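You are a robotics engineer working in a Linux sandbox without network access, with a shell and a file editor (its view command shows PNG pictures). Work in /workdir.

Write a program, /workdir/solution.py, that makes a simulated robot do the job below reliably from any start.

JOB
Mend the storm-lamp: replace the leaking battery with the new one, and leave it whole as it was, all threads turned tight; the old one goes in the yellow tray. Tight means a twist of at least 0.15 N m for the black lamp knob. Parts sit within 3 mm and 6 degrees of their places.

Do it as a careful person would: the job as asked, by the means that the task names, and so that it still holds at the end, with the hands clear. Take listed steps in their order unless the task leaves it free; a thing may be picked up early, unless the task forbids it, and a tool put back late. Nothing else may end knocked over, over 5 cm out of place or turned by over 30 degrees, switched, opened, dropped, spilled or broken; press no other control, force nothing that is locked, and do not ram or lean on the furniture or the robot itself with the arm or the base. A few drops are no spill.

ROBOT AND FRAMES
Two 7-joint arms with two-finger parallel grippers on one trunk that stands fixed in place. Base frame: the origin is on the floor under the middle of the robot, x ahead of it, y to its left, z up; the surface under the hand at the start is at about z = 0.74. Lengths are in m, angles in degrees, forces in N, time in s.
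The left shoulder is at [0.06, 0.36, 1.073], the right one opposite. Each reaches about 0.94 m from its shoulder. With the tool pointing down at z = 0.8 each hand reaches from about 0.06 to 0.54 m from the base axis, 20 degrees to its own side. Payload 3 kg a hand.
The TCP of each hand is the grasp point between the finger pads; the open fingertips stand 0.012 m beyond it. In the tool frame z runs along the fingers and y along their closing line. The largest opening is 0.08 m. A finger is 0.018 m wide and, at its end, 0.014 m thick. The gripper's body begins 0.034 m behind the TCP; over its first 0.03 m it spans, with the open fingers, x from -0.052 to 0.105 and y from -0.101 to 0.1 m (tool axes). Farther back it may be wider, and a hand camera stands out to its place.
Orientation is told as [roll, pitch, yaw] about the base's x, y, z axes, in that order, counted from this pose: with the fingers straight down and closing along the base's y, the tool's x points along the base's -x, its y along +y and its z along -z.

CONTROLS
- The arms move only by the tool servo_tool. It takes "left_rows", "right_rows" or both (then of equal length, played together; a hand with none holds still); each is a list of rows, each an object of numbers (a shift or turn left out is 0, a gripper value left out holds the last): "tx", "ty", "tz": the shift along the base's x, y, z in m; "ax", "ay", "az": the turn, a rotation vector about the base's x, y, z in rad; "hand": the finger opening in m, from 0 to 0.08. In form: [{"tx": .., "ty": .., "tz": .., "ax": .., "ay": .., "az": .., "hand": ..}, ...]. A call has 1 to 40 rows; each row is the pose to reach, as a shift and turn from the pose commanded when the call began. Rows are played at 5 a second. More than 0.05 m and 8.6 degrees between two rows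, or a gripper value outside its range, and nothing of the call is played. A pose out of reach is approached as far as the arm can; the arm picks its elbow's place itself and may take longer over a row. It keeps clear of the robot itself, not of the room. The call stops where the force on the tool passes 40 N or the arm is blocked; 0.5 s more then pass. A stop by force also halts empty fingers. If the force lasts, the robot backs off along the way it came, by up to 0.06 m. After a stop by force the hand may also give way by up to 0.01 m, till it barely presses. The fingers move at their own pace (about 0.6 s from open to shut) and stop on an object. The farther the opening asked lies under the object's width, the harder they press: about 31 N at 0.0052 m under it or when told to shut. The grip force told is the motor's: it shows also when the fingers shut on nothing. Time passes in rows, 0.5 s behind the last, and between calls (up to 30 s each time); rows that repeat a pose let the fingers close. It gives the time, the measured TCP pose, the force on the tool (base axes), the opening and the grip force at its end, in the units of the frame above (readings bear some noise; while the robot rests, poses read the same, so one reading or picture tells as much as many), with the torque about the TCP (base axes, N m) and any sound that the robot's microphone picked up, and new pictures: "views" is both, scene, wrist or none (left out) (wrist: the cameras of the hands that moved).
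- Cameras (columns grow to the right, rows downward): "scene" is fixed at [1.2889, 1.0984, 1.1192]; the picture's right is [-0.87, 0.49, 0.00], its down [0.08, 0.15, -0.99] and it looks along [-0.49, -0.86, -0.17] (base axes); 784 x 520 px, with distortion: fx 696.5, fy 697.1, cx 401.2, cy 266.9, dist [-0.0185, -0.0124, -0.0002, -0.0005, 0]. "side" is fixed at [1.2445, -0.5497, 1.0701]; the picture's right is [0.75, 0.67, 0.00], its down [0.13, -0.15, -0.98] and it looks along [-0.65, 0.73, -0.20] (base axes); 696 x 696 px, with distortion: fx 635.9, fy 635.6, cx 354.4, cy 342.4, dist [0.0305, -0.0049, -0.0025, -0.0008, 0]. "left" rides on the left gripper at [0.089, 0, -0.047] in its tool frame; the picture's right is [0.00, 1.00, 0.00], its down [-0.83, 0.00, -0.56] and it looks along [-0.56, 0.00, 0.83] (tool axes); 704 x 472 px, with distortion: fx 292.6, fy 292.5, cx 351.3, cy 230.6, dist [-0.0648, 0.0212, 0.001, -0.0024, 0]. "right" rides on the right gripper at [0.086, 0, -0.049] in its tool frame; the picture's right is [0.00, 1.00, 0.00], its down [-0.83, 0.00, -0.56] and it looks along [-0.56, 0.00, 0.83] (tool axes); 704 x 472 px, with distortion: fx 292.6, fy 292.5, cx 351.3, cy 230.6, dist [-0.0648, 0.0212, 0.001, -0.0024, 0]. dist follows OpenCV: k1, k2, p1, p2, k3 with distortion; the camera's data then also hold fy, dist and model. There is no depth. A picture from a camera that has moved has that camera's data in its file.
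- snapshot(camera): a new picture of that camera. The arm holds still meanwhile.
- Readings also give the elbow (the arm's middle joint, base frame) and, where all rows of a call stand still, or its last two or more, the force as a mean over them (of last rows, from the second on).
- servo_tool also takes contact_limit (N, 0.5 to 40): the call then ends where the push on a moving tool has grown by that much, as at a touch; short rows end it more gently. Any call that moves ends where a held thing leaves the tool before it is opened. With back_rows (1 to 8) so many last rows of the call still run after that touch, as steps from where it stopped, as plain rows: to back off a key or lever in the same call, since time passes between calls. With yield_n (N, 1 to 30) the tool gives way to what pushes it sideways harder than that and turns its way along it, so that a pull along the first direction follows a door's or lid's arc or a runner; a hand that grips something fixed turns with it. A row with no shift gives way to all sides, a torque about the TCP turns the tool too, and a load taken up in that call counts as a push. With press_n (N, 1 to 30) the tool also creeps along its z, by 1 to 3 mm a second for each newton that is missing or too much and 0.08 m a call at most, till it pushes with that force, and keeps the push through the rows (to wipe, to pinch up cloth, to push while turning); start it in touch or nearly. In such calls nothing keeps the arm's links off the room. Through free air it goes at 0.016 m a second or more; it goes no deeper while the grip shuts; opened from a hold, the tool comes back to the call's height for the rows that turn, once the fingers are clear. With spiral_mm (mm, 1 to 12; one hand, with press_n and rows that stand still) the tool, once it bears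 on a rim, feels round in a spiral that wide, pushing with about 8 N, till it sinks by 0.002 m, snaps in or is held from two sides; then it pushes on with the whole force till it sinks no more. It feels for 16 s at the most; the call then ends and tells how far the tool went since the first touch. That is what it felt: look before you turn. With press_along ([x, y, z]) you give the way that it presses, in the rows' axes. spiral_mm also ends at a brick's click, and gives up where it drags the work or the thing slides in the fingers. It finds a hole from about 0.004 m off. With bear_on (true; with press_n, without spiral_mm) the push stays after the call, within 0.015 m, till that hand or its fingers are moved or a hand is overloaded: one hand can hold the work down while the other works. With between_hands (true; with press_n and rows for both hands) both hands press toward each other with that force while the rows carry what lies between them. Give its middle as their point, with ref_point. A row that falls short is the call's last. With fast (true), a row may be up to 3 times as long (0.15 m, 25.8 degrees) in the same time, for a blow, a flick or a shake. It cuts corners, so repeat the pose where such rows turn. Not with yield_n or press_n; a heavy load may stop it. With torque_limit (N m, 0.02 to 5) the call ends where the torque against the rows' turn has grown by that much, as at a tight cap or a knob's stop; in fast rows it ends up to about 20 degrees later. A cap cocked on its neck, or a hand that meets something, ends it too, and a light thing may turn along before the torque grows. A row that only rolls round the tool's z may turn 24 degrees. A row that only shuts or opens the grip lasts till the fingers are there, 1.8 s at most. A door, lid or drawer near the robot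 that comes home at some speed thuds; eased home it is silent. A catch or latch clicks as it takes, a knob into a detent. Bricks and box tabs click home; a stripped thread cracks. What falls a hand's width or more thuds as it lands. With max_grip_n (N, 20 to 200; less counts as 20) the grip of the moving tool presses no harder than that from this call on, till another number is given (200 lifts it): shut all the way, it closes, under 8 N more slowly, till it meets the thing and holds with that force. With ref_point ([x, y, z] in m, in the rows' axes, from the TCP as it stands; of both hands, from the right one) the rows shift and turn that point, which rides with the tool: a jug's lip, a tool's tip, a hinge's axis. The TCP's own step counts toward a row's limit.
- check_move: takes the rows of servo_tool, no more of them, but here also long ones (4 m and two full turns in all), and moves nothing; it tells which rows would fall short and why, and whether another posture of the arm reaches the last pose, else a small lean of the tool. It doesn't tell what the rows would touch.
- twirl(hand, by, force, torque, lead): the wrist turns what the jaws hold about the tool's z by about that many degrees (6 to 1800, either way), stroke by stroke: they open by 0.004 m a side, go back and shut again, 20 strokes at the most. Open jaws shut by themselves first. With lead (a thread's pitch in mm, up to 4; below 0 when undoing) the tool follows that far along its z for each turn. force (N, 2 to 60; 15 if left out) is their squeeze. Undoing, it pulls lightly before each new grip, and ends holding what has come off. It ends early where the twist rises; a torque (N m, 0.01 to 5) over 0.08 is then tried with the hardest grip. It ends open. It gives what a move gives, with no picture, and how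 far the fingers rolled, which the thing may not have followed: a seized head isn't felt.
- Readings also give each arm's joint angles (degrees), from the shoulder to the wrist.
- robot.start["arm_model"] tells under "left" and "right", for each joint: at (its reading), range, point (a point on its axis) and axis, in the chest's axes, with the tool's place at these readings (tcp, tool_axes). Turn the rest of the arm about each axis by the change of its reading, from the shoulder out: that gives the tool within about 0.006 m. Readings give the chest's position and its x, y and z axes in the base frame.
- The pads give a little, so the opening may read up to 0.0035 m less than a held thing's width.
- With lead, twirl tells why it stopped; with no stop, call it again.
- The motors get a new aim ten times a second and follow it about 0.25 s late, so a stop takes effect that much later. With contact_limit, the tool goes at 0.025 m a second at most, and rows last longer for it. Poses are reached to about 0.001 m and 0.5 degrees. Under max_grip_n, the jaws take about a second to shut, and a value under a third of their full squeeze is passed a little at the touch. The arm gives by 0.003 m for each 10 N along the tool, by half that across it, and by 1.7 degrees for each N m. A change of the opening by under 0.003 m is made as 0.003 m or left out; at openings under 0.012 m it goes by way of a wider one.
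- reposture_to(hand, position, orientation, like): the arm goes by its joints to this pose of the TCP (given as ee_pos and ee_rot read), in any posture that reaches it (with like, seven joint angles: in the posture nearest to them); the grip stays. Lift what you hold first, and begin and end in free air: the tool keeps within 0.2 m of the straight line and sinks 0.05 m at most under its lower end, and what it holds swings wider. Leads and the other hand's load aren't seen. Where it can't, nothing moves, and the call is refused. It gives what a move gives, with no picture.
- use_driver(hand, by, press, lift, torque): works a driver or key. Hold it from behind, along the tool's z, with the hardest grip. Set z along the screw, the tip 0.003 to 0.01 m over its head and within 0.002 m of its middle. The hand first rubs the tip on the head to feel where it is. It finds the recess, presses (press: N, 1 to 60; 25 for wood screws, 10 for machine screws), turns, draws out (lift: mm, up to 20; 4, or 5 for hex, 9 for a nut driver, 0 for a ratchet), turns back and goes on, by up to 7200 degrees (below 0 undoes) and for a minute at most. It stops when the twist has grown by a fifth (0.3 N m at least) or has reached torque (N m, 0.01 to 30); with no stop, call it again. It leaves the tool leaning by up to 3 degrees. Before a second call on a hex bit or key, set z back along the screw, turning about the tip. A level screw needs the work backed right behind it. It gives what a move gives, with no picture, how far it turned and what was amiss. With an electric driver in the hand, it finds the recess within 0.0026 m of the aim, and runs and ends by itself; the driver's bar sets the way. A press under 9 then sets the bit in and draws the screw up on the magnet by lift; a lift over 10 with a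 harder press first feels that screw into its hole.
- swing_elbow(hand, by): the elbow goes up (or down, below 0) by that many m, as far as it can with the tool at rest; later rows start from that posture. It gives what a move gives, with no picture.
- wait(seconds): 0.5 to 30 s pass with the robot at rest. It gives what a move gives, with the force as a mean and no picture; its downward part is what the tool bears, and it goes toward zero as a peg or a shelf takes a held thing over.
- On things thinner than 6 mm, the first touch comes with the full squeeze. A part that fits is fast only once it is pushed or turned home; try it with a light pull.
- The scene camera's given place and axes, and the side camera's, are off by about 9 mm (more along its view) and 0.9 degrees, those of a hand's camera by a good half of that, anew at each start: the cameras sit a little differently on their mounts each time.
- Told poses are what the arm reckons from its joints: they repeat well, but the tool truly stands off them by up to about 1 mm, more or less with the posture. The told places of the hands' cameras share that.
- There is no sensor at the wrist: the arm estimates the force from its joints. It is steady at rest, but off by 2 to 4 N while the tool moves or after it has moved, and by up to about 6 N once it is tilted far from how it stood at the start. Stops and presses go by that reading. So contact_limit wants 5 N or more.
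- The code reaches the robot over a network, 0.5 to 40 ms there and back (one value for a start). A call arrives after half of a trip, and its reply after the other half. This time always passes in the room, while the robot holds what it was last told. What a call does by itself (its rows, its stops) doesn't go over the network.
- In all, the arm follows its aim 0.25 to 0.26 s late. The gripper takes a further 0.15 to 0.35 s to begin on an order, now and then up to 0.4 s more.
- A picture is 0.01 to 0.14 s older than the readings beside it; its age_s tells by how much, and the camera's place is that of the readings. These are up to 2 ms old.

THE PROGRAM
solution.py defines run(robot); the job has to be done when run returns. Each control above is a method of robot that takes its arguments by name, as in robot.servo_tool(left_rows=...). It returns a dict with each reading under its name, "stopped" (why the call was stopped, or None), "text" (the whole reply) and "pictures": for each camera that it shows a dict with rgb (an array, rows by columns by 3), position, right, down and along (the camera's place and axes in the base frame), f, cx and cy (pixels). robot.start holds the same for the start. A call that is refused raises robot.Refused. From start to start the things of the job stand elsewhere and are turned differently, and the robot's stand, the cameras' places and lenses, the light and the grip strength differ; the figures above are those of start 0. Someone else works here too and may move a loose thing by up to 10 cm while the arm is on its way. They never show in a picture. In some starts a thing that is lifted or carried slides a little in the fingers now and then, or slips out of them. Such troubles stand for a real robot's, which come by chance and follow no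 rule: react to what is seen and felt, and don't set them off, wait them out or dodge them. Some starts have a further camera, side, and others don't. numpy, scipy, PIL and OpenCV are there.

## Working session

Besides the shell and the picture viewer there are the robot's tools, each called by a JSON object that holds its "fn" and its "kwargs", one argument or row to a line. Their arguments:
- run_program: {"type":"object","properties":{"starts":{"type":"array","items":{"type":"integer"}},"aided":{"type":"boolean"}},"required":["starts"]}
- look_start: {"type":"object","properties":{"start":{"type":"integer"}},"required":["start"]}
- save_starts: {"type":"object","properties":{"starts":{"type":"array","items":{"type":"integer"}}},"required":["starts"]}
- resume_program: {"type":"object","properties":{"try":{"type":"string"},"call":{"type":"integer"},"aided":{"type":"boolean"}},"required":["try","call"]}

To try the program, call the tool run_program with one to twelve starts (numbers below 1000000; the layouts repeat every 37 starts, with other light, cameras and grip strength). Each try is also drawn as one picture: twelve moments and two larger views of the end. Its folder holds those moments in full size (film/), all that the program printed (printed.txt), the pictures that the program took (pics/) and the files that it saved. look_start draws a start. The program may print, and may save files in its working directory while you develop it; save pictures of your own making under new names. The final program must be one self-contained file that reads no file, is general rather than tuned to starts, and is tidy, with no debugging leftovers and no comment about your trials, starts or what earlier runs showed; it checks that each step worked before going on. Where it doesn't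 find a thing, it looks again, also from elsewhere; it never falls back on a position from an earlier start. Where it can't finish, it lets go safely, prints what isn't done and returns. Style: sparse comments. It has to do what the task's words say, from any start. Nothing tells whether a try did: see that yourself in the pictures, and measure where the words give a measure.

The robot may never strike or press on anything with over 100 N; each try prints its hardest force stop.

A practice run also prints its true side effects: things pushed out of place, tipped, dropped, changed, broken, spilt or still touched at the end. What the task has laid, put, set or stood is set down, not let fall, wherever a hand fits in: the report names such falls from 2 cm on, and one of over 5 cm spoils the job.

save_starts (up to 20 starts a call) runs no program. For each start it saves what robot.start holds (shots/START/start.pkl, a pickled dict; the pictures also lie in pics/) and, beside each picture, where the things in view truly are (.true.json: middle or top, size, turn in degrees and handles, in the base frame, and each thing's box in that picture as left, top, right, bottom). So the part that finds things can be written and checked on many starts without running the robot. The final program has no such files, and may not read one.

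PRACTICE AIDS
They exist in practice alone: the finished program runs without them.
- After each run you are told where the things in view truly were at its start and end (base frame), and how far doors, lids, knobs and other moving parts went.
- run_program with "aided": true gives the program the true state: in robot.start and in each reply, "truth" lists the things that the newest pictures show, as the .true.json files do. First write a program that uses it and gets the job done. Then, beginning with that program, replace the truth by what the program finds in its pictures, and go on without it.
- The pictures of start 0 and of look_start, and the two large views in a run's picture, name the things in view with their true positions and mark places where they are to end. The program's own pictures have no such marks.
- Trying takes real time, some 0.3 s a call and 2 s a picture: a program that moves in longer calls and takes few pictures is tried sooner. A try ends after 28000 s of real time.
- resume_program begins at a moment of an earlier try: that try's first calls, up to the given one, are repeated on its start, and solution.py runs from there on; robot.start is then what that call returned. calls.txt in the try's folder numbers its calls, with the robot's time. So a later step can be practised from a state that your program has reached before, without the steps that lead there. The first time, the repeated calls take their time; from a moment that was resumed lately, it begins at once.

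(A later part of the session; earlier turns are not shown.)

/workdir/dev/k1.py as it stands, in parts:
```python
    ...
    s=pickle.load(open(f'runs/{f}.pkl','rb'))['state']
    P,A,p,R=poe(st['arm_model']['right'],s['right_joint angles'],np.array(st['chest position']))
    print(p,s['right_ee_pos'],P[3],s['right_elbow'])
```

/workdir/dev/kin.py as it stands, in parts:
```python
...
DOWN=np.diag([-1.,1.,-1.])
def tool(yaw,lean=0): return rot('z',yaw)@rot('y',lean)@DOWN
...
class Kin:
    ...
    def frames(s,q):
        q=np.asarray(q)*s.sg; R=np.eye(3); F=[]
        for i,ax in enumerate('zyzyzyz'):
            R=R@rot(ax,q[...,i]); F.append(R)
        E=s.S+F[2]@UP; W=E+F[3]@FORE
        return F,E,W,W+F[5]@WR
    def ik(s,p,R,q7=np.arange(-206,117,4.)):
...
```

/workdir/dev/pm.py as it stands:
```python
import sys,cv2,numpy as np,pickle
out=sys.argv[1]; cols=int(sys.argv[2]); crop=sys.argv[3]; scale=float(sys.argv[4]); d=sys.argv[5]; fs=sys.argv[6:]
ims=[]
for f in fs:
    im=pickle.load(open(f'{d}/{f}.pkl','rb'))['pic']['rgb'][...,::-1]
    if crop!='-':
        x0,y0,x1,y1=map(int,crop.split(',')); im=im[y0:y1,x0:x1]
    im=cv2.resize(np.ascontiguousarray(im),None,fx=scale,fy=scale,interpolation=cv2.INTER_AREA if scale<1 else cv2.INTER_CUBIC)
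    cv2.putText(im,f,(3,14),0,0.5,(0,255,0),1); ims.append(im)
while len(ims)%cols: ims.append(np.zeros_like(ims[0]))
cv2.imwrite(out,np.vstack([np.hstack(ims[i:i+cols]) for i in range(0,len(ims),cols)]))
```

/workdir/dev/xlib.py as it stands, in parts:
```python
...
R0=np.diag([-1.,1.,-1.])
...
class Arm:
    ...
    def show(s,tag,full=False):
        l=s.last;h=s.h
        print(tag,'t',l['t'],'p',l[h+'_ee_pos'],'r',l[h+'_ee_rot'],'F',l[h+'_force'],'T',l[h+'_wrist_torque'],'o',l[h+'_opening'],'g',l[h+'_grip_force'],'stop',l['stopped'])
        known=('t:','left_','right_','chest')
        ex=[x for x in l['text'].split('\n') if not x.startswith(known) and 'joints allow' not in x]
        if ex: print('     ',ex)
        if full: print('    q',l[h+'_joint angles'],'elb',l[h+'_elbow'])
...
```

View /workdir/dev/m.png

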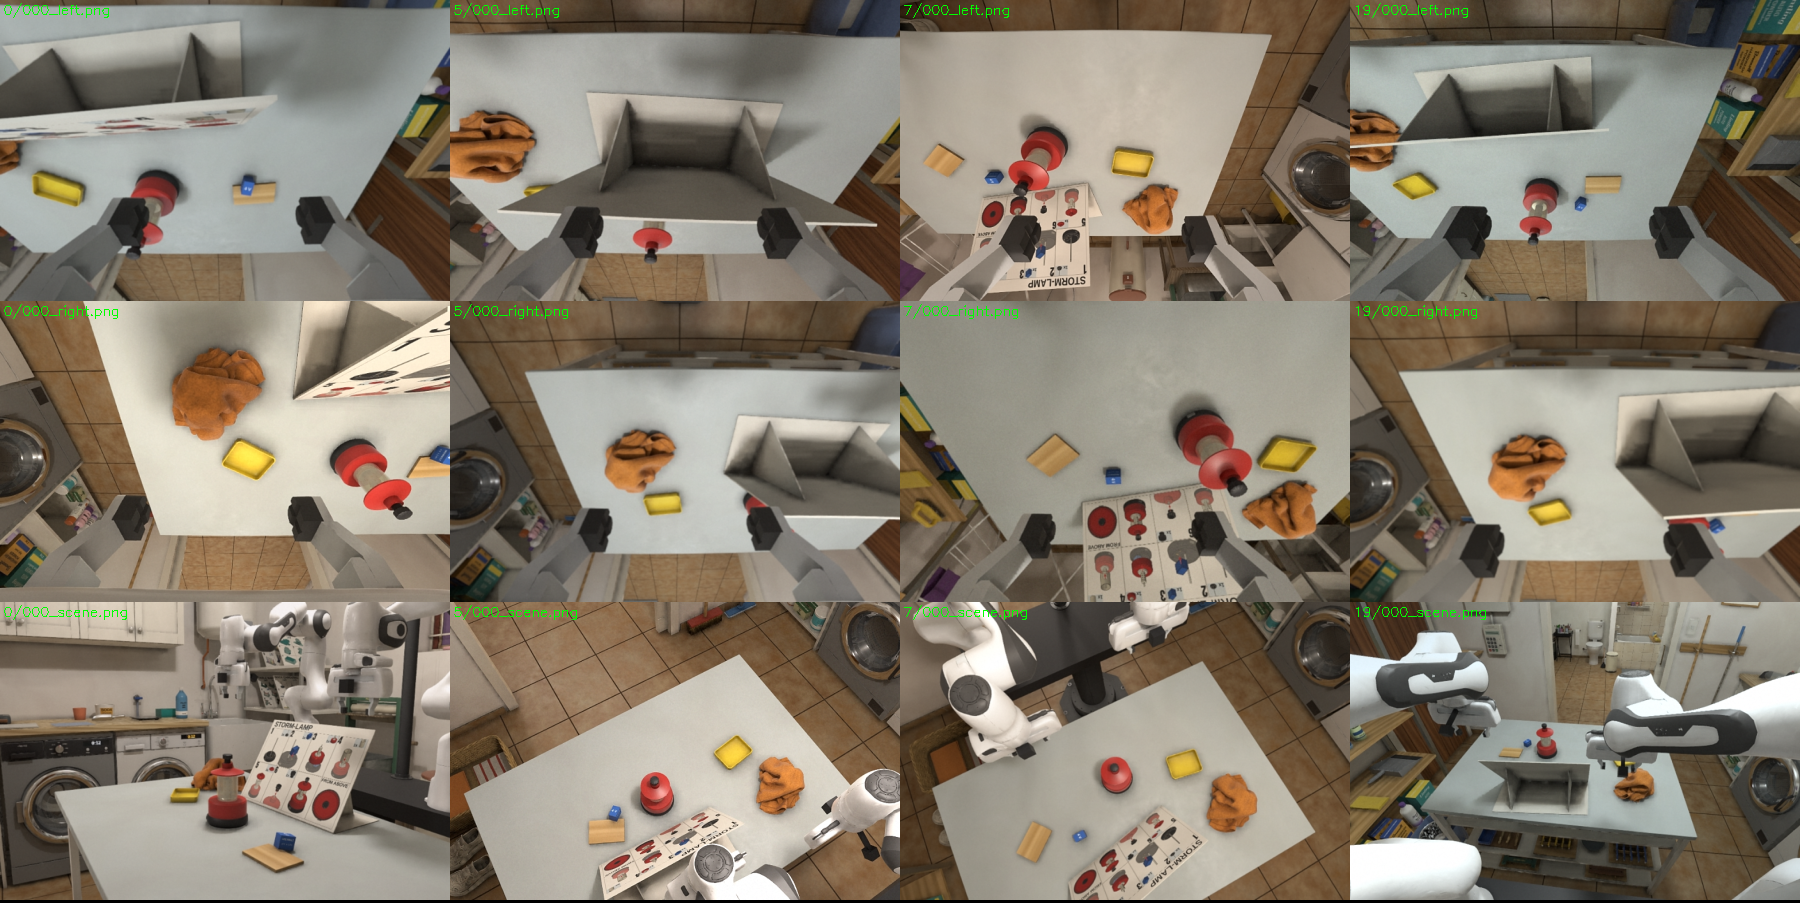

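```bash
cd /workdir && mkdir -p dev/all && for r in 003 006 008 009 011 013; do for f in runs/${r}_start7/*.pkl; do ln -sf /workdir/$f dev/all/${r}_$(basename $f); done; done; ls dev/all | tr '\n' ' '; python dev/pm.py dev/m.png 4 - 0.68 dev/all 006_b0 006_b2 006_b4 006_knob_above 006_knob_low 006_hood_above 006_hood_low 008_c0 008_globe_above 008_globe_low 009_housing_above 009_housing_low 009_d1 011_f0 011_f2 011_f4
```

```text
003_a0.pkl 003_a1.pkl 003_a2.pkl 003_a3.pkl 003_a4.pkl 003_s4.pkl 006_b0.pkl 006_b1.pkl 006_b2.pkl 006_b3.pkl 006_b4.pkl 006_b5.pkl 006_b6.pkl 006_b7.pkl 006_b8.pkl 006_b9.pkl 006_hood_above.pkl 006_hood_low.pkl 006_hood_put.pkl 006_knob_above.pkl 006_knob_low.pkl 006_knob_put.pkl 006_s9.pkl 008_c0.pkl 008_c1.pkl 008_c10.pkl 008_c11.pkl 008_c2.pkl 008_c3.pkl 008_c4.pkl 008_c5.pkl 008_c6.pkl 008_c7.pkl 008_c8.pkl 008_c9.pkl 008_globe_above.pkl 008_globe_low.pkl 008_globe_put.pkl 008_housing_low.pkl 008_s10.pkl 009_d0.pkl 009_d1.pkl 009_d2.pkl 009_d3.pkl 009_d4.pkl 009_housing_above.pkl 009_housing_low.pkl 009_housing_put.pkl 009_s1.pkl 011_f0.pkl 011_f1.pkl 011_f2.pkl 011_f3.pkl 011_f4.pkl 011_s5.pkl 011_s6.pkl 013_g0.pkl 013_g1.pkl 013_g2.pkl 
```

View /workdir/dev/m.png

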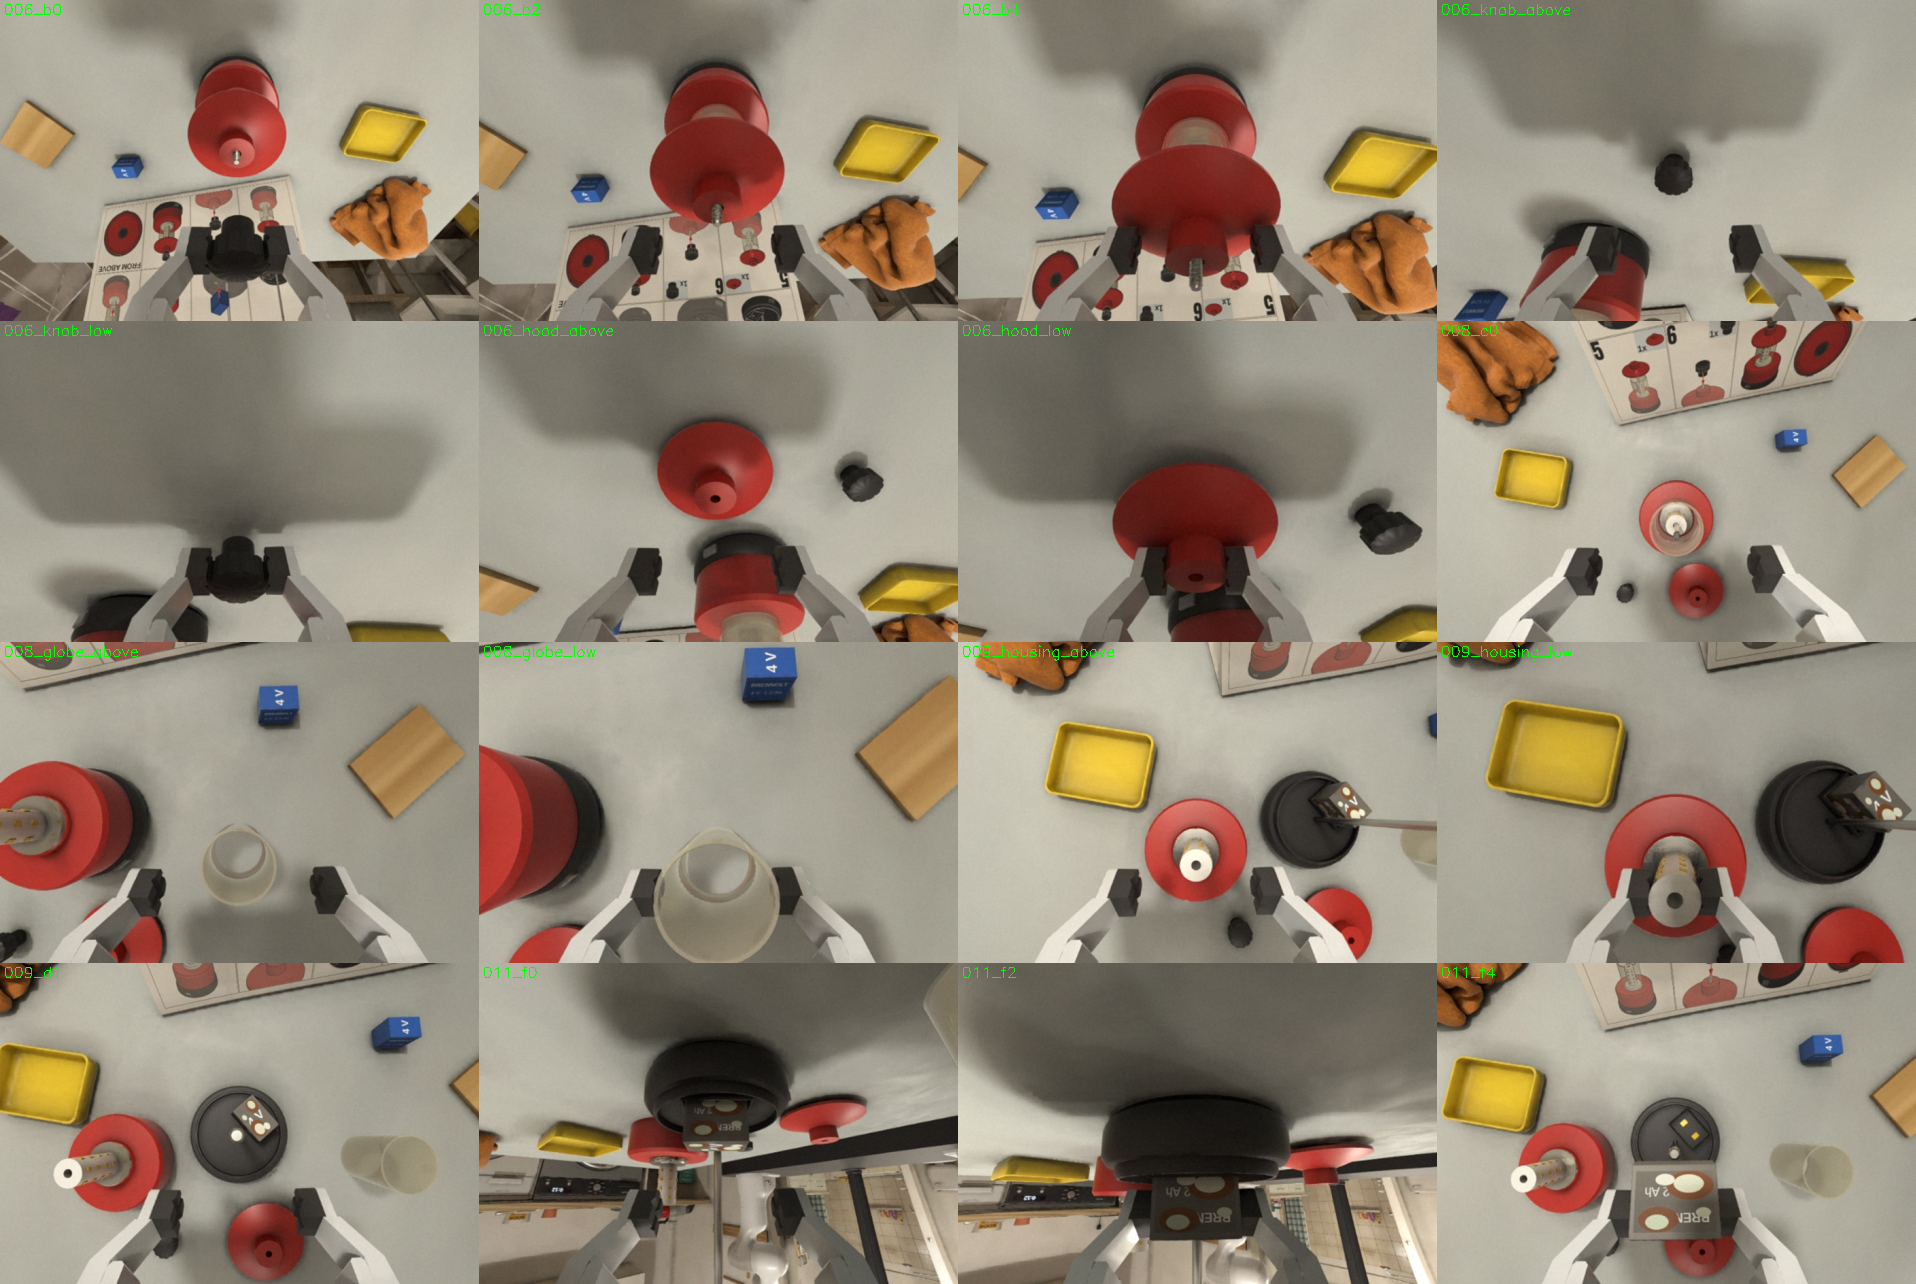

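```bash
cd /workdir && cat > dev/e14.py <<'EOF'
def rpy(R): return [float(x) for x in Rot.from_matrix(R@DOWN).as_euler('xyz',degrees=True)]
def run(robot):
    log=[]
    robot.servo_tool(left_rows=[dict(ty=0.04*i,tz=0.02*i) for i in range(1,7)])
    A=Arm(robot,'right'); K=Kin('right')
    def note(tag):
        q=np.array(A.last['right_joint angles']); print('   ',tag,'q',q,'E',A.last['right_elbow'],'t',A.last['t']); log.append((tag,q,A.p,A.R,A.last['t']))
    def rep(p,R,mode='high'):
        q=K.ik(np.array(p),R,np.arange(-206,117,1.)); E=K.frames(q)[1]
        q0=np.array(A.last['right_joint angles'])
        cost=-E[:,2]*1000+0.1*np.abs(q-q0).sum(1) if mode=='high' else np.abs(E[:,2]-mode)*1000+0.1*np.abs(q-q0).sum(1)
        q=q[np.argmin(cost)]
        print('want',q,K.frames(q)[1])
        try:
            A.last=robot.reposture_to(hand='right',position=[float(x) for x in p],orientation=rpy(R),like=[float(x) for x in q]); A.show('rep'); note('rep')
        except robot.Refused as e: print('refused',e)
    def mv(d,step=0.02,n=None):
        n=n or max(1,int(np.ceil(np.linalg.norm(d)/step)))
        A.last=robot.servo_tool(right_rows=[dict(tx=d[0]*i/n,ty=d[1]*i/n,tz=d[2]*i/n) for i in range(1,n+1)]); note(f'mv{d}/{n}')
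    for p,R in [((0.6,-0.35,1.1),tool(-90,38)),((0.72,-0.35,1.05),tool(0,0)),((0.7,-0.4,1.05),tool(90,-35))]:
        rep(p,R)
        mv((0,0,0),n=10); mv((0,0,-0.02)); mv((0,0,-0.02),n=10); mv((0,0,-0.1)); mv((0,0,0.14)); mv((0,0,-0.14),0.005); mv((0,0,0.14),0.045)
        A.last=robot.swing_elbow(hand='right',by=0.1); A.show('swing'); note('swing')
        mv((0,0,-0.02))
        for dy in (0.01,0.05,0.15): rep(np.array(p)+[0,dy,0],R)
        rep(np.array(p)+[0,0.15,0],R,1.25)
        mv((0,0,-0.1)); mv((0,0,0.1))
    pickle.dump(log,open('log.pkl','wb'))
EOF
cat dev/xlib.py dev/kin.py dev/e14.py > solution.py
```

```text
(no output)
```

{"fn": "run_program", "kwargs": {
  "starts": [7],
  "aided": true
}}

```text
start 7: the program ran to its end; ended at 95 s after 49 calls; force stops 0; side effects: none; picture: runs/017_start7/film.png
truly, at the start (base frame, m): storm lamp base middle [0.691, -0.134, 0.831], turned -57.0 degrees; new battery middle [0.818, -0.343, 0.757], turned 2.0 degrees; red lamp housing middle [0.691, -0.134, 0.816], turned -57.0 degrees; frosted lamp globe middle [0.691, -0.134, 0.845], turned -57.0 degrees; red lamp hood middle [0.691, -0.134, 0.893], turned -57.0 degrees; black lamp knob middle [0.691, -0.134, 0.923], turned -57.0 degrees; scrap top [0.759, 0.115, 0.744], turned -100.0 degrees; battery board middle [0.761, -0.499, 0.744], turned -51.0 degrees
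truly, at the end (base frame, m): storm lamp base middle [0.691, -0.134, 0.831], turned -57.0 degrees; new battery middle [0.818, -0.343, 0.757], turned 2.0 degrees; red lamp housing middle [0.691, -0.134, 0.816], turned -57.0 degrees; frosted lamp globe middle [0.691, -0.134, 0.845], turned -57.0 degrees; red lamp hood middle [0.691, -0.134, 0.893], turned -57.0 degrees; black lamp knob middle [0.691, -0.134, 0.923], turned -57.0 degrees; scrap top [0.759, 0.115, 0.744], turned -100.0 degrees; storm lamp leaflet middle [0.99, -0.221, 0.873], turned -78.0 degrees; battery board middle [0.761, -0.499, 0.744], turned -51.0 degrees
  77.2 -120.1] E [0.2599, -0.3781, 1.3302] t 71.2
    mv(0, 0, -0.02)/10 q [   2.    25.1  -17.3   96.    42.7   75.4 -121.4] E [0.2661, -0.3769, 1.326] t 73.8
    mv(0, 0, -0.1)/5 q [   0.5   32.7  -14.6   98.7   46.5   67.2 -128.1] E [0.298, -0.3791, 1.2961] t 75.3
    mv(0, 0, 0.14)/8 q [  -0.1   22.5  -15.3   93.8   40.4   78.5 -118.1] E [0.2538, -0.3819, 1.3352] t 77.5
    mv(0, 0, -0.14)/29 q [   0.5   32.7  -14.6   98.7   46.5   67.2 -128.1] E [0.298, -0.3789, 1.2959] t 83.8
    mv(0, 0, 0.14)/4 q [   0.    22.4  -15.3   93.9   40.4   78.4 -118.1] E [0.2541, -0.3822, 1.3349] t 85.2
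swing t 86.0 p [0.6996, -0.4, 1.0499] r [0.0, -35.1, 90.0] F [1.9, -1.9, 0.1] T [0.14, 0.0, -0.07] o 0.08 g 0.1 stop None
      ['right hand out of reach, approached as far as the arm can: row 1']
    swing q [  -0.1   22.5  -15.3   93.9   40.5   78.4 -118.2] E [0.2541, -0.3822, 1.3349] t 86.0
    mv(0, 0, -0.02)/1 q [   2.1   23.8  -17.6   95.    42.1   77.1 -120.1] E [0.2599, -0.378, 1.3299] t 86.8
want [   2.6801   22.2929  -17.3987   94.4337   41.3982   78.098  -118.    ] [ 0.2537 -0.3756  1.3355]
rep t 87.6 p [0.6998, -0.3901, 1.0496] r [0.1, -35.0, 89.9] F [1.2, -1.5, 1.6] T [-0.04, -0.09, -0.13] o 0.08 g 0.1 stop None
    rep q [   2.6   22.3  -17.3   94.5   41.4   78.1 -117.9] E [0.2539, -0.3758, 1.335] t 87.6
want [   3.3638   20.5557  -13.5549   96.8712   40.9099   74.6257 -115.    ] [ 0.2469 -0.3684  1.3407]
rep t 88.4 p [0.6999, -0.3502, 1.05] r [0.0, -35.0, 89.9] F [-0.3, -0.8, 1.4] T [0.0, -0.28, -0.05] o 0.08 g 0.2 stop None
    rep q [   5.2   20.7  -15.7   96.9   41.6   75.  -115.3] E [0.247, -0.366, 1.3411] t 88.4
want [   9.0125   18.9233   -8.9356   99.7511   41.6188   67.606  -108.    ] [ 0.2394 -0.3445  1.3455]
rep t 89.3 p [0.6995, -0.25, 1.0507] r [0.0, -35.0, 90.0] F [-0.5, -0.9, 0.9] T [0.03, -0.26, -0.08] o 0.08 g 0.0 stop None
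    rep q [  11.1   19.   -11.3   99.7   42.3   68.1 -108.3] E [0.2391, -0.3409, 1.3458] t 89.3
want [  59.4854   55.7215  -86.0289   96.3093   85.4527  102.5447 -122.    ] [ 0.2651 -0.1741  1.2463]
rep t 92.1 p [0.7, -0.2498, 1.0505] r [0.1, -34.9, 90.0] F [1.2, 0.5, -0.1] T [-0.19, -0.19, -0.16] o 0.08 g 0.0 stop None
    rep q [  58.8   51.3  -82.3   96.2   81.3   98.9 -121.6] E [0.2611, -0.185, 1.2622] t 92.1
    mv(0, 0, -0.1)/5 q [  56.9   57.2  -75.4  100.3   87.    93.4 -127.8] E [0.278, -0.172, 1.2271] t 93.7
    mv(0, 0, 0.1)/5 q [  58.9   51.1  -82.2   96.2   81.1   98.8 -121.5] E [0.261, -0.186, 1.263] t 95.2
```

```bash
cd /workdir && cut -c1-150 runs/017_start7/printed.txt | head -75
```

```text
want [-25.6414   1.2423  14.9497 115.854   38.4351  75.037   65.    ] [ 0.1472 -0.3783  1.3872]
rep t 4.1 p [0.6, -0.3504, 1.1] r [-0.1, 38.1, -90.0] F [-0.3, -0.2, 1.3] T [-0.24, -0.19, -0.14] o 0.08 g 0.1 stop None
    rep q [ -6.4   1.3  -4.5 115.8  38.8  75.4  64.7] E [0.1478, -0.3761, 1.3871] t 4.1
    mv(0, 0, 0)/10 q [ -6.4   1.3  -4.5 115.7  38.8  75.4  64.7] E [0.1478, -0.3761, 1.3871] t 6.6
    mv(0, 0, -0.02)/1 q [ -6.3   2.3  -4.4 117.2  39.4  73.3  63.2] E [0.1541, -0.3769, 1.385] t 7.4
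    mv(0, 0, -0.02)/10 q [ -6.2   3.5  -4.3 118.6  40.1  71.2  61.6] E [0.16, -0.3772, 1.383] t 9.9
    mv(0, 0, -0.1)/5 q [ -5.9  11.7  -3.5 122.8  44.6  61.7  53. ] E [0.203, -0.38, 1.3661] t 11.5
    mv(0, 0, 0.14)/8 q [ -6.3   1.1  -4.6 115.9  38.7  75.3  64.8] E [0.1471, -0.3759, 1.3871] t 13.6
    mv(0, 0, -0.14)/29 q [ -5.8  11.6  -3.6 122.9  44.6  61.7  53. ] E [0.2029, -0.38, 1.366] t 20.0
    mv(0, 0, 0.14)/4 q [ -6.3   1.2  -4.6 115.8  38.7  75.3  64.9] E [0.1472, -0.3759, 1.387] t 21.3
swing t 22.2 p [0.5999, -0.3498, 1.0998] r [-0.1, 38.0, -90.0] F [2.1, -0.6, 1.6] T [0.03, -0.1, -0.09] o 0.08 g 0.0 stop None
      ['right hand out of reach, approached as far as the arm can: row 1']
    swing q [ -6.3   1.2  -4.6 115.8  38.8  75.3  64.8] E [0.1479, -0.376, 1.3871] t 22.2
    mv(0, 0, -0.02)/1 q [ -6.2   2.2  -4.5 117.4  39.4  73.3  63.1] E [0.1531, -0.377, 1.3859] t 22.9
want [ 33.9451   1.2457 -43.9818 116.2254  39.7934  74.9541  65.    ] [ 0.1469 -0.3705  1.3876]
rep t 24.8 p [0.6007, -0.3404, 1.0999] r [0.0, 38.1, -90.0] F [0.6, 0.8, 1.3] T [-0.23, -0.28, -0.11] o 0.08 g 0.1 stop None
    rep q [ 30.8   1.3 -40.9 116.1  39.8  75.   65. ] E [0.1481, -0.371, 1.3868] t 24.8
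want [ 78.8529  -1.1696 -83.6391 118.0045  39.24    70.8056  69.    ] [ 0.141  -0.3732  1.3891]
rep t 26.7 p [0.5998, -0.3, 1.0997] r [-0.1, 38.0, -90.0] F [2.1, -0.5, 2.3] T [-0.1, -0.18, 0.17] o 0.08 g 0.1 stop None
    rep q [ 32.8  -0.1 -38.  117.8  40.2  71.6  68.3] E [0.1422, -0.3679, 1.3889] t 26.7
want [ 70.0835  -0.5482 -63.6727 119.1066  42.4471  63.6967  76.    ] [ 0.141  -0.3536  1.3893]
rep t 28.4 p [0.6003, -0.2, 1.1003] r [-0.1, 38.0, -90.0] F [0.4, -0.2, -1.0] T [0.08, -0.31, 0.06] o 0.08 g 0.0 stop None
    rep q [ 37.5  -0.2 -31.2 118.9  42.8  64.1  75.8] E [0.1409, -0.3521, 1.3889] t 28.4
want [  83.7834   52.0123 -102.3011  115.1725   82.8497  104.4903   59.    ] [ 0.1659 -0.1319  1.2813]
rep t 31.1 p [0.6003, -0.2001, 1.0998] r [-0.1, 38.1, -90.0] F [0.4, -0.6, 0.5] T [-0.02, -0.16, -0.12] o 0.08 g 0.0 stop None
    rep q [  84.6   48.7 -101.2  115.2   80.6  101.7   59.3] E [0.162, -0.1421, 1.2939] t 31.1
    mv(0, 0, -0.1)/5 q [ 81.3  51.7 -90.8 120.8  86.3  95.1  52.1] E [0.179, -0.1279, 1.27] t 32.6
    mv(0, 0, 0.1)/5 q [  84.7   48.6 -101.2  115.3   80.4  101.5   59.3] E [0.1611, -0.1419, 1.2941] t 34.2
want [ 18.0507  21.6761 -20.1131  93.6649   7.9871  66.076   -4.    ] [ 0.2482 -0.3285  1.338 ]
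rep t 37.3 p [0.72, -0.3503, 1.05] r [0.0, 0.2, -0.1] F [-0.4, 0.4, 1.8] T [-0.11, -0.15, -0.09] o 0.08 g 0.2 stop None
    rep q [ 17.4  21.7 -19.4  93.5   7.7  66.3  -3.7] E [0.2489, -0.33, 1.3382] t 37.3
    mv(0, 0, 0)/10 q [ 17.4  21.7 -19.4  93.5   7.7  66.3  -3.8] E [0.2489, -0.33, 1.3382] t 39.8
    mv(0, 0, -0.02)/1 q [ 17.3  22.6 -19.1  95.2   8.1  63.8  -4. ] E [0.2529, -0.328, 1.3349] t 40.6
    mv(0, 0, -0.02)/10 q [ 17.1  23.6 -18.8  96.7   8.5  61.2  -4.3] E [0.2569, -0.327, 1.3311] t 43.1
    mv(0, 0, -0.1)/5 q [ 15.6  30.9 -16.6 101.   11.1  49.9  -5.9] E [0.288, -0.3211, 1.304] t 44.7
    mv(0, 0, 0.14)/8 q [ 16.1  21.5 -17.8  93.5   7.   66.2  -3.4] E [0.249, -0.332, 1.3381] t 46.9
    mv(0, 0, -0.14)/29 q [ 14.4  30.8 -15.2 100.9  10.1  49.8  -5.3] E [0.2882, -0.324, 1.3038] t 53.3
    mv(0, 0, 0.14)/4 q [ 14.9  21.4 -16.4  93.5   6.4  66.2  -3. ] E [0.2491, -0.334, 1.3381] t 54.6
swing t 55.5 p [0.7203, -0.3501, 1.0497] r [0.0, 0.2, -0.1] F [1.0, -0.4, 1.6] T [-0.09, -0.02, 0.0] o 0.08 g 0.1 stop None
      ['right hand out of reach, approached as far as the arm can: row 1']
    swing q [ 14.8  21.5 -16.4  93.4   6.5  66.2  -3. ] E [0.2491, -0.334, 1.3381] t 55.5
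    mv(0, 0, -0.02)/1 q [ 16.8  22.4 -18.5  95.3   7.8  63.7  -3.9] E [0.2521, -0.33, 1.335] t 56.2
want [ 15.0825  21.2593 -15.5905  93.6435   6.1266  65.9354  -2.    ] [ 0.2479 -0.3323  1.3387]
rep t 57.1 p [0.7202, -0.3397, 1.05] r [-0.1, 0.2, 0.0] F [1.5, -0.2, 0.9] T [-0.16, -0.01, -0.14] o 0.08 g 0.0 stop None
    rep q [ 14.5  21.3 -14.9  93.5   5.8  66.2  -1.8] E [0.2481, -0.3331, 1.3381] t 57.1
want [ 16.4642  21.5282 -13.2184  92.9842   5.2661  66.0976   2.    ] [ 0.2482 -0.3241  1.3375]
rep t 57.9 p [0.7199, -0.3005, 1.0493] r [-0.1, 0.2, -0.1] F [2.6, -0.9, -0.1] T [0.04, 0.05, -0.05] o 0.08 g 0.1 stop None
    rep q [ 16.9  21.7 -13.7  92.8   5.4  66.3   2. ] E [0.249, -0.3231, 1.3371] t 57.9
want [18.7933 24.3057 -6.2808 88.2608  2.792  67.5866 12.    ] [ 0.2568 -0.3026  1.3272]
rep t 58.9 p [0.7203, -0.2001, 1.0499] r [-0.1, 0.2, -0.1] F [-0.3, 0.0, 0.2] T [0.01, -0.19, 0.09] o 0.08 g 0.1 stop None
    rep q [18.6 24.4 -6.  88.   2.6 67.9 12.2] E [0.2571, -0.3028, 1.327] t 58.9
want [ 65.3577  52.5206 -77.498   84.9996  51.2803  83.2177 -13.    ] [ 0.2423 -0.1558  1.2511]
rep t 61.6 p [0.7198, -0.2004, 1.0498] r [0.2, -0.1, 0.0] F [1.9, 0.4, 1.1] T [-0.17, 0.14, -0.08] o 0.08 g 0.0 stop None
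    rep q [ 64.5  49.3 -74.1  85.6  47.8  81.  -11.6] E [0.2409, -0.1649, 1.262] t 61.6
    mv(0, 0, -0.1)/5 q [ 63.6  54.2 -67.9  91.6  52.8  71.3 -14.4] E [0.25, -0.1481, 1.2319] t 63.1
    mv(0, 0, 0.1)/5 q [ 64.4  49.5 -74.1  85.3  47.9  81.1 -11.6] E [0.2417, -0.165, 1.2608] t 64.7
want [   3.6522   22.9922  -19.7817   93.6561   42.0658   79.2863 -119.    ] [ 0.2563 -0.3754  1.3336]
rep t 67.9 p [0.7, -0.4003, 1.0501] r [-0.1, -35.1, 90.1] F [0.4, 0.8, 0.7] T [-0.06, -0.12, -0.16] o 0.08 g 0.0 stop None
    rep q [   2.3   22.8  -18.2   93.8   41.5   79.  -118.8] E [0.256, -0.3781, 1.3339] t 67.9
    mv(0, 0, 0)/10 q [   2.3   22.8  -18.2   93.7   41.5   79.  -118.7] E [0.256, -0.3781, 1.3339] t 70.5
    mv(0, 0, -0.02)/1 q [   2.2   23.8  -17.8   95.    42.2   77.2 -120.1] E [0.2599, -0.3781, 1.3302] t 71.2
    mv(0, 0, -0.02)/10 q [   2.    25.1  -17.3   96.    42.7   75.4 -121.4] E [0.2661, -0.3769, 1.326] t 73.8
    mv(0, 0, -0.1)/5 q [   0.5   32.7  -14.6   98.7   46.5   67.2 -128.1] E [0.298, -0.3791, 1.2961] t 75.3
    mv(0, 0, 0.14)/8 q [  -0.1   22.5  -15.3   93.8   40.4   78.5 -118.1] E [0.2538, -0.3819, 1.3352] t 77.5
    mv(0, 0, -0.14)/29 q [   0.5   32.7  -14.6   98.7   46.5   67.2 -128.1] E [0.298, -0.3789, 1.2959] t 83.8
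    mv(0, 0, 0.14)/4 q [   0.    22.4  -15.3   93.9   40.4   78.4 -118.1] E [0.2541, -0.3822, 1.3349] t 85.2
swing t 86.0 p [0.6996, -0.4, 1.0499] r [0.0, -35.1, 90.0] F [1.9, -1.9, 0.1] T [0.14, 0.0, -0.07] o 0.08 g 0.1 stop None
      ['right hand out of reach, approached as far as the arm can: row 1']
    swing q [  -0.1   22.5  -15.3   93.9   40.5   78.4 -118.2] E [0.2541, -0.3822, 1.3349] t 86.0
    mv(0, 0, -0.02)/1 q [   2.1   23.8  -17.6   95.    42.1   77.1 -120.1] E [0.2599, -0.378, 1.3299] t 86.8
want [   2.6801   22.2929  -17.3987   94.4337   41.3982   78.098  -118.    ] [ 0.2537 -0.3756  1.3355]
rep t 87.6 p [0.6998, -0.3901, 1.0496] r [0.1, -35.0, 89.9] F [1.2, -1.5, 1.6] T [-0.04, -0.09, -0.13] o 0.08 g 0.1 stop None
    rep q [   2.6   22.3  -17.3   94.5   41.4   78.1 -117.9] E [0.2539, -0.3758, 1.335] t 87.6
want [   3.3638   20.5557  -13.5549   96.8712   40.9099   74.6257 -115.    ] [ 0.2469 -0.3684  1.3407]
rep t 88.4 p [0.6999, -0.3502, 1.05] r [0.0, -35.0, 89.9] F [-0.3, -0.8, 1.4] T [0.0, -0.28, -0.05] o 0.08 g 0.2 stop None
```

```bash
cd /workdir && cat > dev/k4.py <<'EOF'
import sys,pickle; sys.path.insert(0,'dev')
from kin import *
np.set_printoptions(precision=1,suppress=True,linewidth=200)
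K=Kin('right'); log=pickle.load(open('runs/017_start7/log.pkl','rb'))
def flow(q,p,R,n=8):
    F,E,W,P=K.frames(q); p0=P;R0=F[6]; w=Rot.from_matrix(R@R0.T).as_rotvec()
    for t in list(np.arange(1,n+1)/n)+[1]:
        F,E,W,P=K.frames(q)
        A=np.array([F[i][:,2 if i%2==0 else 1] for i in range(7)])*K.sg[:,None]; O=np.array([K.S]*3+[E,W,W,P])
        J=np.hstack([np.cross(A,P-O),A]).T
        e=np.r_[p0+t*(p-p0)-P,Rot.from_matrix(Rot.from_rotvec(w*t).as_matrix()@R0@F[6].T).as_rotvec()]
        q=q+np.degrees(J.T@np.linalg.solve(J@J.T,e))
    return q
for a,b in zip(log,log[1:]):
    if b[0].startswith('mv') and abs(a[2][2]-b[2][2])>0.05: print(b[0],flow(a[1],b[2],b[3])-b[1], (K.frames(b[1])[3]-b[2])*1000)
for s in range(40):
    st=pickle.load(open(f'shots/{s}/start.pkl','rb'))
    if s<8 or min(st['left_ee_pos'][2],st['right_ee_pos'][2])<1.04: print(s,st['left_ee_pos'],st['left_ee_rot'],st['right_ee_pos'],st['right_ee_rot'],st['chest position'])
print([k for k in st if 'chest' in k], st['arm_model']['left'] if 0 else '')
EOF
python dev/k4.py; grep -h "q \[" runs/00[4-6]*/printed.txt runs/01[3-6]*/printed.txt | head
```

```text
mv(0, 0, -0.1)/5 [ 0.  -0.1 -0.   0.1  0.  -0.  -0.1] [ 0.4 -0.3 -0.2]
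mv(0, 0, 0.14)/8 [-0.1  0.1  0.1 -0.1  0.1  0.   0. ] [-0.2 -0.   0.1]
mv(0, 0, -0.14)/29 [ 0.1 -0.   0.   0.  -0.1 -0.1  0.1] [ 0.2 -0.5 -0. ]
mv(0, 0, 0.14)/4 [ 0.1  0.  -0.  -0.  -0.   0.   0. ] [-0.2 -0.4 -0.3]
mv(0, 0, -0.1)/5 [-0.   0.7 -0.3 -0.   0.4  0.7 -0. ] [ 0.1  0.  -0.1]
mv(0, 0, 0.1)/5 [ 0.2 -0.6  0.2  0.  -0.5 -0.5  0.1] [ 0.1 -0.2  0.2]
mv(0, 0, -0.1)/5 [ 0.5  0.  -0.6  0.   0.3 -0.  -0.3] [-0.2 -0.1 -0.5]
mv(0, 0, 0.14)/8 [ 0.6  0.2 -0.8 -0.1  0.4  0.1 -0.2] [0.  0.5 0.6]
mv(0, 0, -0.14)/29 [ 0.6  0.  -0.8 -0.   0.5  0.1 -0.3] [ 0.2  0.5 -0.5]
mv(0, 0, 0.14)/4 [ 0.5  0.1 -0.6 -0.1  0.3  0.1 -0.2] [-0.3  0.1  0.3]
mv(0, 0, -0.1)/5 [ 0.3  0.6 -0.6  0.   0.6  0.4 -0.2] [0.2 0.4 0.4]
mv(0, 0, 0.1)/5 [-0.3 -0.7  0.7  0.  -0.8 -0.3  0.3] [ 0.   0.6 -0.6]
mv(0, 0, -0.1)/5 [ 0.9  0.1 -1.   0.   0.5  0.3 -0.2] [ 0.1 -0.5 -0.3]
mv(0, 0, 0.14)/8 [ 1.2  0.2 -1.5 -0.1  0.6  0.3 -0.3] [-0.3 -0.3 -0. ]
mv(0, 0, -0.14)/29 [-1.1 -0.2  1.4  0.1 -0.7 -0.4  0.3] [ 0.2 -0.2  0.2]
mv(0, 0, 0.14)/4 [ 1.2  0.2 -1.5 -0.1  0.5  0.3 -0.2] [0.  0.4 0.1]
mv(0, 0, -0.1)/5 [-0.  -0.   0.  -0.  -0.1 -0.1  0. ] [-0.1  0.1  0. ]
mv(0, 0, 0.1)/5 [-0.   0.2 -0.1 -0.   0.2  0.1 -0. ] [-0.4  0.5  0.2]
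0 [0.458, 0.3076, 1.059] [0.0, 0.0, -0.1] [0.5431, -0.2203, 1.0893] [0.0, 0.0, 0.1] [0.0001, 0.0, 1.0729]
1 [0.5278, 0.3343, 1.1441] [0.0, 0.0, 0.0] [0.6422, -0.2404, 1.1592] [0.0, 0.0, 0.0] [-0.0001, 0.0, 1.073]
2 [0.4739, 0.2798, 1.0562] [-0.1, -0.2, -0.1] [0.6232, -0.1487, 1.0787] [0.0, 0.0, 0.0] [-0.0002, -0.0001, 1.073]
3 [0.5412, 0.3329, 1.1088] [0.0, 0.0, 0.1] [0.5284, -0.203, 1.1206] [0.0, 0.0, 0.1] [0.0, 0.0001, 1.0731]
4 [0.431, 0.2983, 1.0947] [0.1, -0.1, -0.1] [0.5097, -0.0681, 1.1524] [0.0, 0.0, 0.0] [-0.0001, -0.0001, 1.073]
5 [0.4642, 0.3091, 1.0767] [0.0, 0.0, 0.0] [0.4093, -0.0356, 1.1116] [0.0, 0.0, 0.0] [-0.0001, -0.0001, 1.073]
6 [0.4503, 0.2997, 1.0945] [0.0, 0.0, 0.0] [0.6033, -0.1222, 1.076] [0.1, 0.0, 0.0] [0.0001, -0.0001, 1.0731]
7 [0.478, 0.0818, 1.1576] [0.0, 0.0, 0.0] [0.5658, -0.3147, 1.0794] [0.0, 0.0, 0.0] [0.0001, 0.0001, 1.073]
['chest position', 'chest axes'] 
    q [-15.7, 36.9, 41.8, 97.3, -29.2, 56.9, -193.9] elb [0.3049, -0.372, 1.289]
    q [-16.1, 36.4, 42.2, 97.1, -28.5, 57.3, -195.0] elb [0.3028, -0.3721, 1.291]
```

```bash
cd /workdir && cat dev/e13.py dev/e12.py; cut -c1-220 runs/016_start7/printed.txt | tail -30
```

```text
def run(robot):
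    a=Arm(robot,'right')
    a.last=robot.wait(seconds=0.5)
    a.show=lambda tag='',full=False: None
    def tt():
        r=robot.snapshot(camera='right')
        return [(x['centre'],x['yaw']) for x in r['truth'] if any(k in x['name'] for k in ('base','knob','hood'))]
    def rep(tag):
        T=a.last['right_wrist_torque'][2]; tx=[x for x in a.last['text'].split('\n') if not x.startswith(('t:','left','right','chest'))]
        w=robot.wait(seconds=2); t=tt()
        print(tag,a.last['right_ee_rot'][2],a.p[2],'Tz',T,w['right_wrist_torque'][2],'Fz',w['right_force'][2],t[0],t[1][1],t[2][0][2],t[2][1],'rel',t[2][1]-t[0][1],tx)
        return t[0][1]
    y0=rep('0')
    a.servo([{}]*10,press_n=20,bear_on=True); rep('press')
    for j in range(22):
        a.servo([dict(az=-np.radians(2.5)),dict(az=-np.radians(5))],press_n=20,bear_on=True)
        y=rep(j)
        if abs(y-y0)>12: break
def run(robot):
    a=Arm(robot,'right')
    a.last=robot.wait(seconds=0.5)
    a.show=lambda tag='',full=False: None
    L=np.array([0.6907,-0.1372]); R=ori(90)
    def tt():
        r=robot.snapshot(camera='right')
        return [(x['centre'],x['yaw']) for x in r['truth'] if any(k in x['name'] for k in ('base','knob','hood'))]
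    y0=None
    for i in range(9):
        z=a.p[2]
        a.grip(0.04,tag='go'); a.go([L[0],L[1],z],R); a.go([L[0],L[1],z],R); a.grip(0,tag='go')
        n=1 if i<3 else 6
        for j in range(n):
            ang=np.radians(150/n); m=10 if n==1 else 2
            a.servo([dict(az=-ang*(k+1)/m,tz=-0.001*150/n/360*(k+1)/m) for k in range(m)])
            t=tt()
            print(i,j,a.last['right_ee_rot'][2],a.p[2],'Tz',a.last['right_wrist_torque'][2],'Fz',a.last['right_force'][2],t[0],t[1][1],t[2][0][2],t[2][1])
            if y0 is None: y0=t[0][1]
            if abs(t[0][1]-y0)>8: return
0 15.0 0.9279 Tz 0.04 0.01 Fz 1.0 ([0.691, -0.137, 0.831], -52.0) -50.0 0.923 -156.0 rel -104.0 []
press 14.9 0.9278 Tz -0.02 -0.02 Fz 19.0 ([0.691, -0.137, 0.831], -52.0) -50.0 0.923 -156.0 rel -104.0 []
0 10.5 0.9281 Tz 0.01 -0.08 Fz 20.2 ([0.691, -0.137, 0.831], -52.0) -50.0 0.923 -161.0 rel -109.0 []
1 5.4 0.9279 Tz 0.07 0.14 Fz 19.4 ([0.691, -0.137, 0.831], -52.0) -50.0 0.923 -166.0 rel -114.0 []
2 0.3 0.9278 Tz 0.24 0.01 Fz 20.1 ([0.691, -0.136, 0.831], -52.0) -51.0 0.923 -171.0 rel -119.0 []
3 -4.5 0.9277 Tz 0.18 0.11 Fz 19.3 ([0.691, -0.136, 0.831], -52.0) -51.0 0.923 -176.0 rel -124.0 []
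4 -9.6 0.9276 Tz 0.27 0.14 Fz 19.4 ([0.691, -0.136, 0.831], -52.0) -51.0 0.923 179.0 rel 231.0 []
5 -14.3 0.9276 Tz 0.3 0.12 Fz 21.1 ([0.691, -0.136, 0.831], -52.0) -51.0 0.923 175.0 rel 227.0 []
6 -19.1 0.9271 Tz 0.39 0.03 Fz 20.0 ([0.691, -0.136, 0.831], -52.0) -51.0 0.923 170.0 rel 222.0 []
7 -24.1 0.927 Tz 0.38 0.22 Fz 20.2 ([0.691, -0.136, 0.831], -53.0) -51.0 0.923 166.0 rel 219.0 []
8 -29.0 0.9268 Tz 0.53 0.15 Fz 19.4 ([0.691, -0.136, 0.831], -53.0) -51.0 0.923 161.0 rel 214.0 []
9 -34.1 0.9265 Tz 0.46 0.23 Fz 20.0 ([0.691, -0.136, 0.831], -53.0) -52.0 0.923 160.0 rel 213.0 []
10 -39.0 0.926 Tz 0.39 0.19 Fz 20.9 ([0.692, -0.136, 0.831], -53.0) -52.0 0.923 160.0 rel 213.0 []
11 -44.2 0.9255 Tz 0.41 0.21 Fz 19.3 ([0.691, -0.136, 0.831], -53.0) -52.0 0.923 159.0 rel 212.0 []
12 -48.9 0.9249 Tz 0.48 0.26 Fz 20.9 ([0.691, -0.136, 0.831], -53.0) -52.0 0.923 158.0 rel 211.0 []
13 -54.1 0.9246 Tz 0.47 0.29 Fz 19.1 ([0.692, -0.136, 0.831], -54.0) -52.0 0.923 156.0 rel 210.0 []
14 -59.0 0.9241 Tz 0.5 0.18 Fz 20.2 ([0.692, -0.136, 0.831], -54.0) -52.0 0.923 155.0 rel 209.0 []
15 -64.4 0.9236 Tz 0.34 0.16 Fz 18.9 ([0.692, -0.136, 0.831], -54.0) -52.0 0.923 153.0 rel 207.0 []
16 -69.2 0.9235 Tz 0.39 0.2 Fz 20.0 ([0.692, -0.135, 0.831], -54.0) -53.0 0.923 149.0 rel 203.0 []
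17 -74.4 0.9232 Tz 0.43 0.23 Fz 19.8 ([0.692, -0.135, 0.831], -54.0) -53.0 0.923 144.0 rel 198.0 []
18 -79.0 0.9232 Tz 0.33 0.14 Fz 21.1 ([0.692, -0.135, 0.831], -54.0) -53.0 0.923 141.0 rel 195.0 []
19 -83.8 0.9234 Tz 0.47 0.24 Fz 18.5 ([0.692, -0.135, 0.831], -54.0) -53.0 0.923 138.0 rel 192.0 []
20 -89.0 0.9234 Tz 0.36 0.13 Fz 21.5 ([0.692, -0.135, 0.831], -55.0) -53.0 0.923 136.0 rel 191.0 []
21 -94.1 0.9234 Tz 0.47 0.24 Fz 19.5 ([0.692, -0.134, 0.831], -56.0) -55.0 0.923 131.0 rel 187.0 []
```

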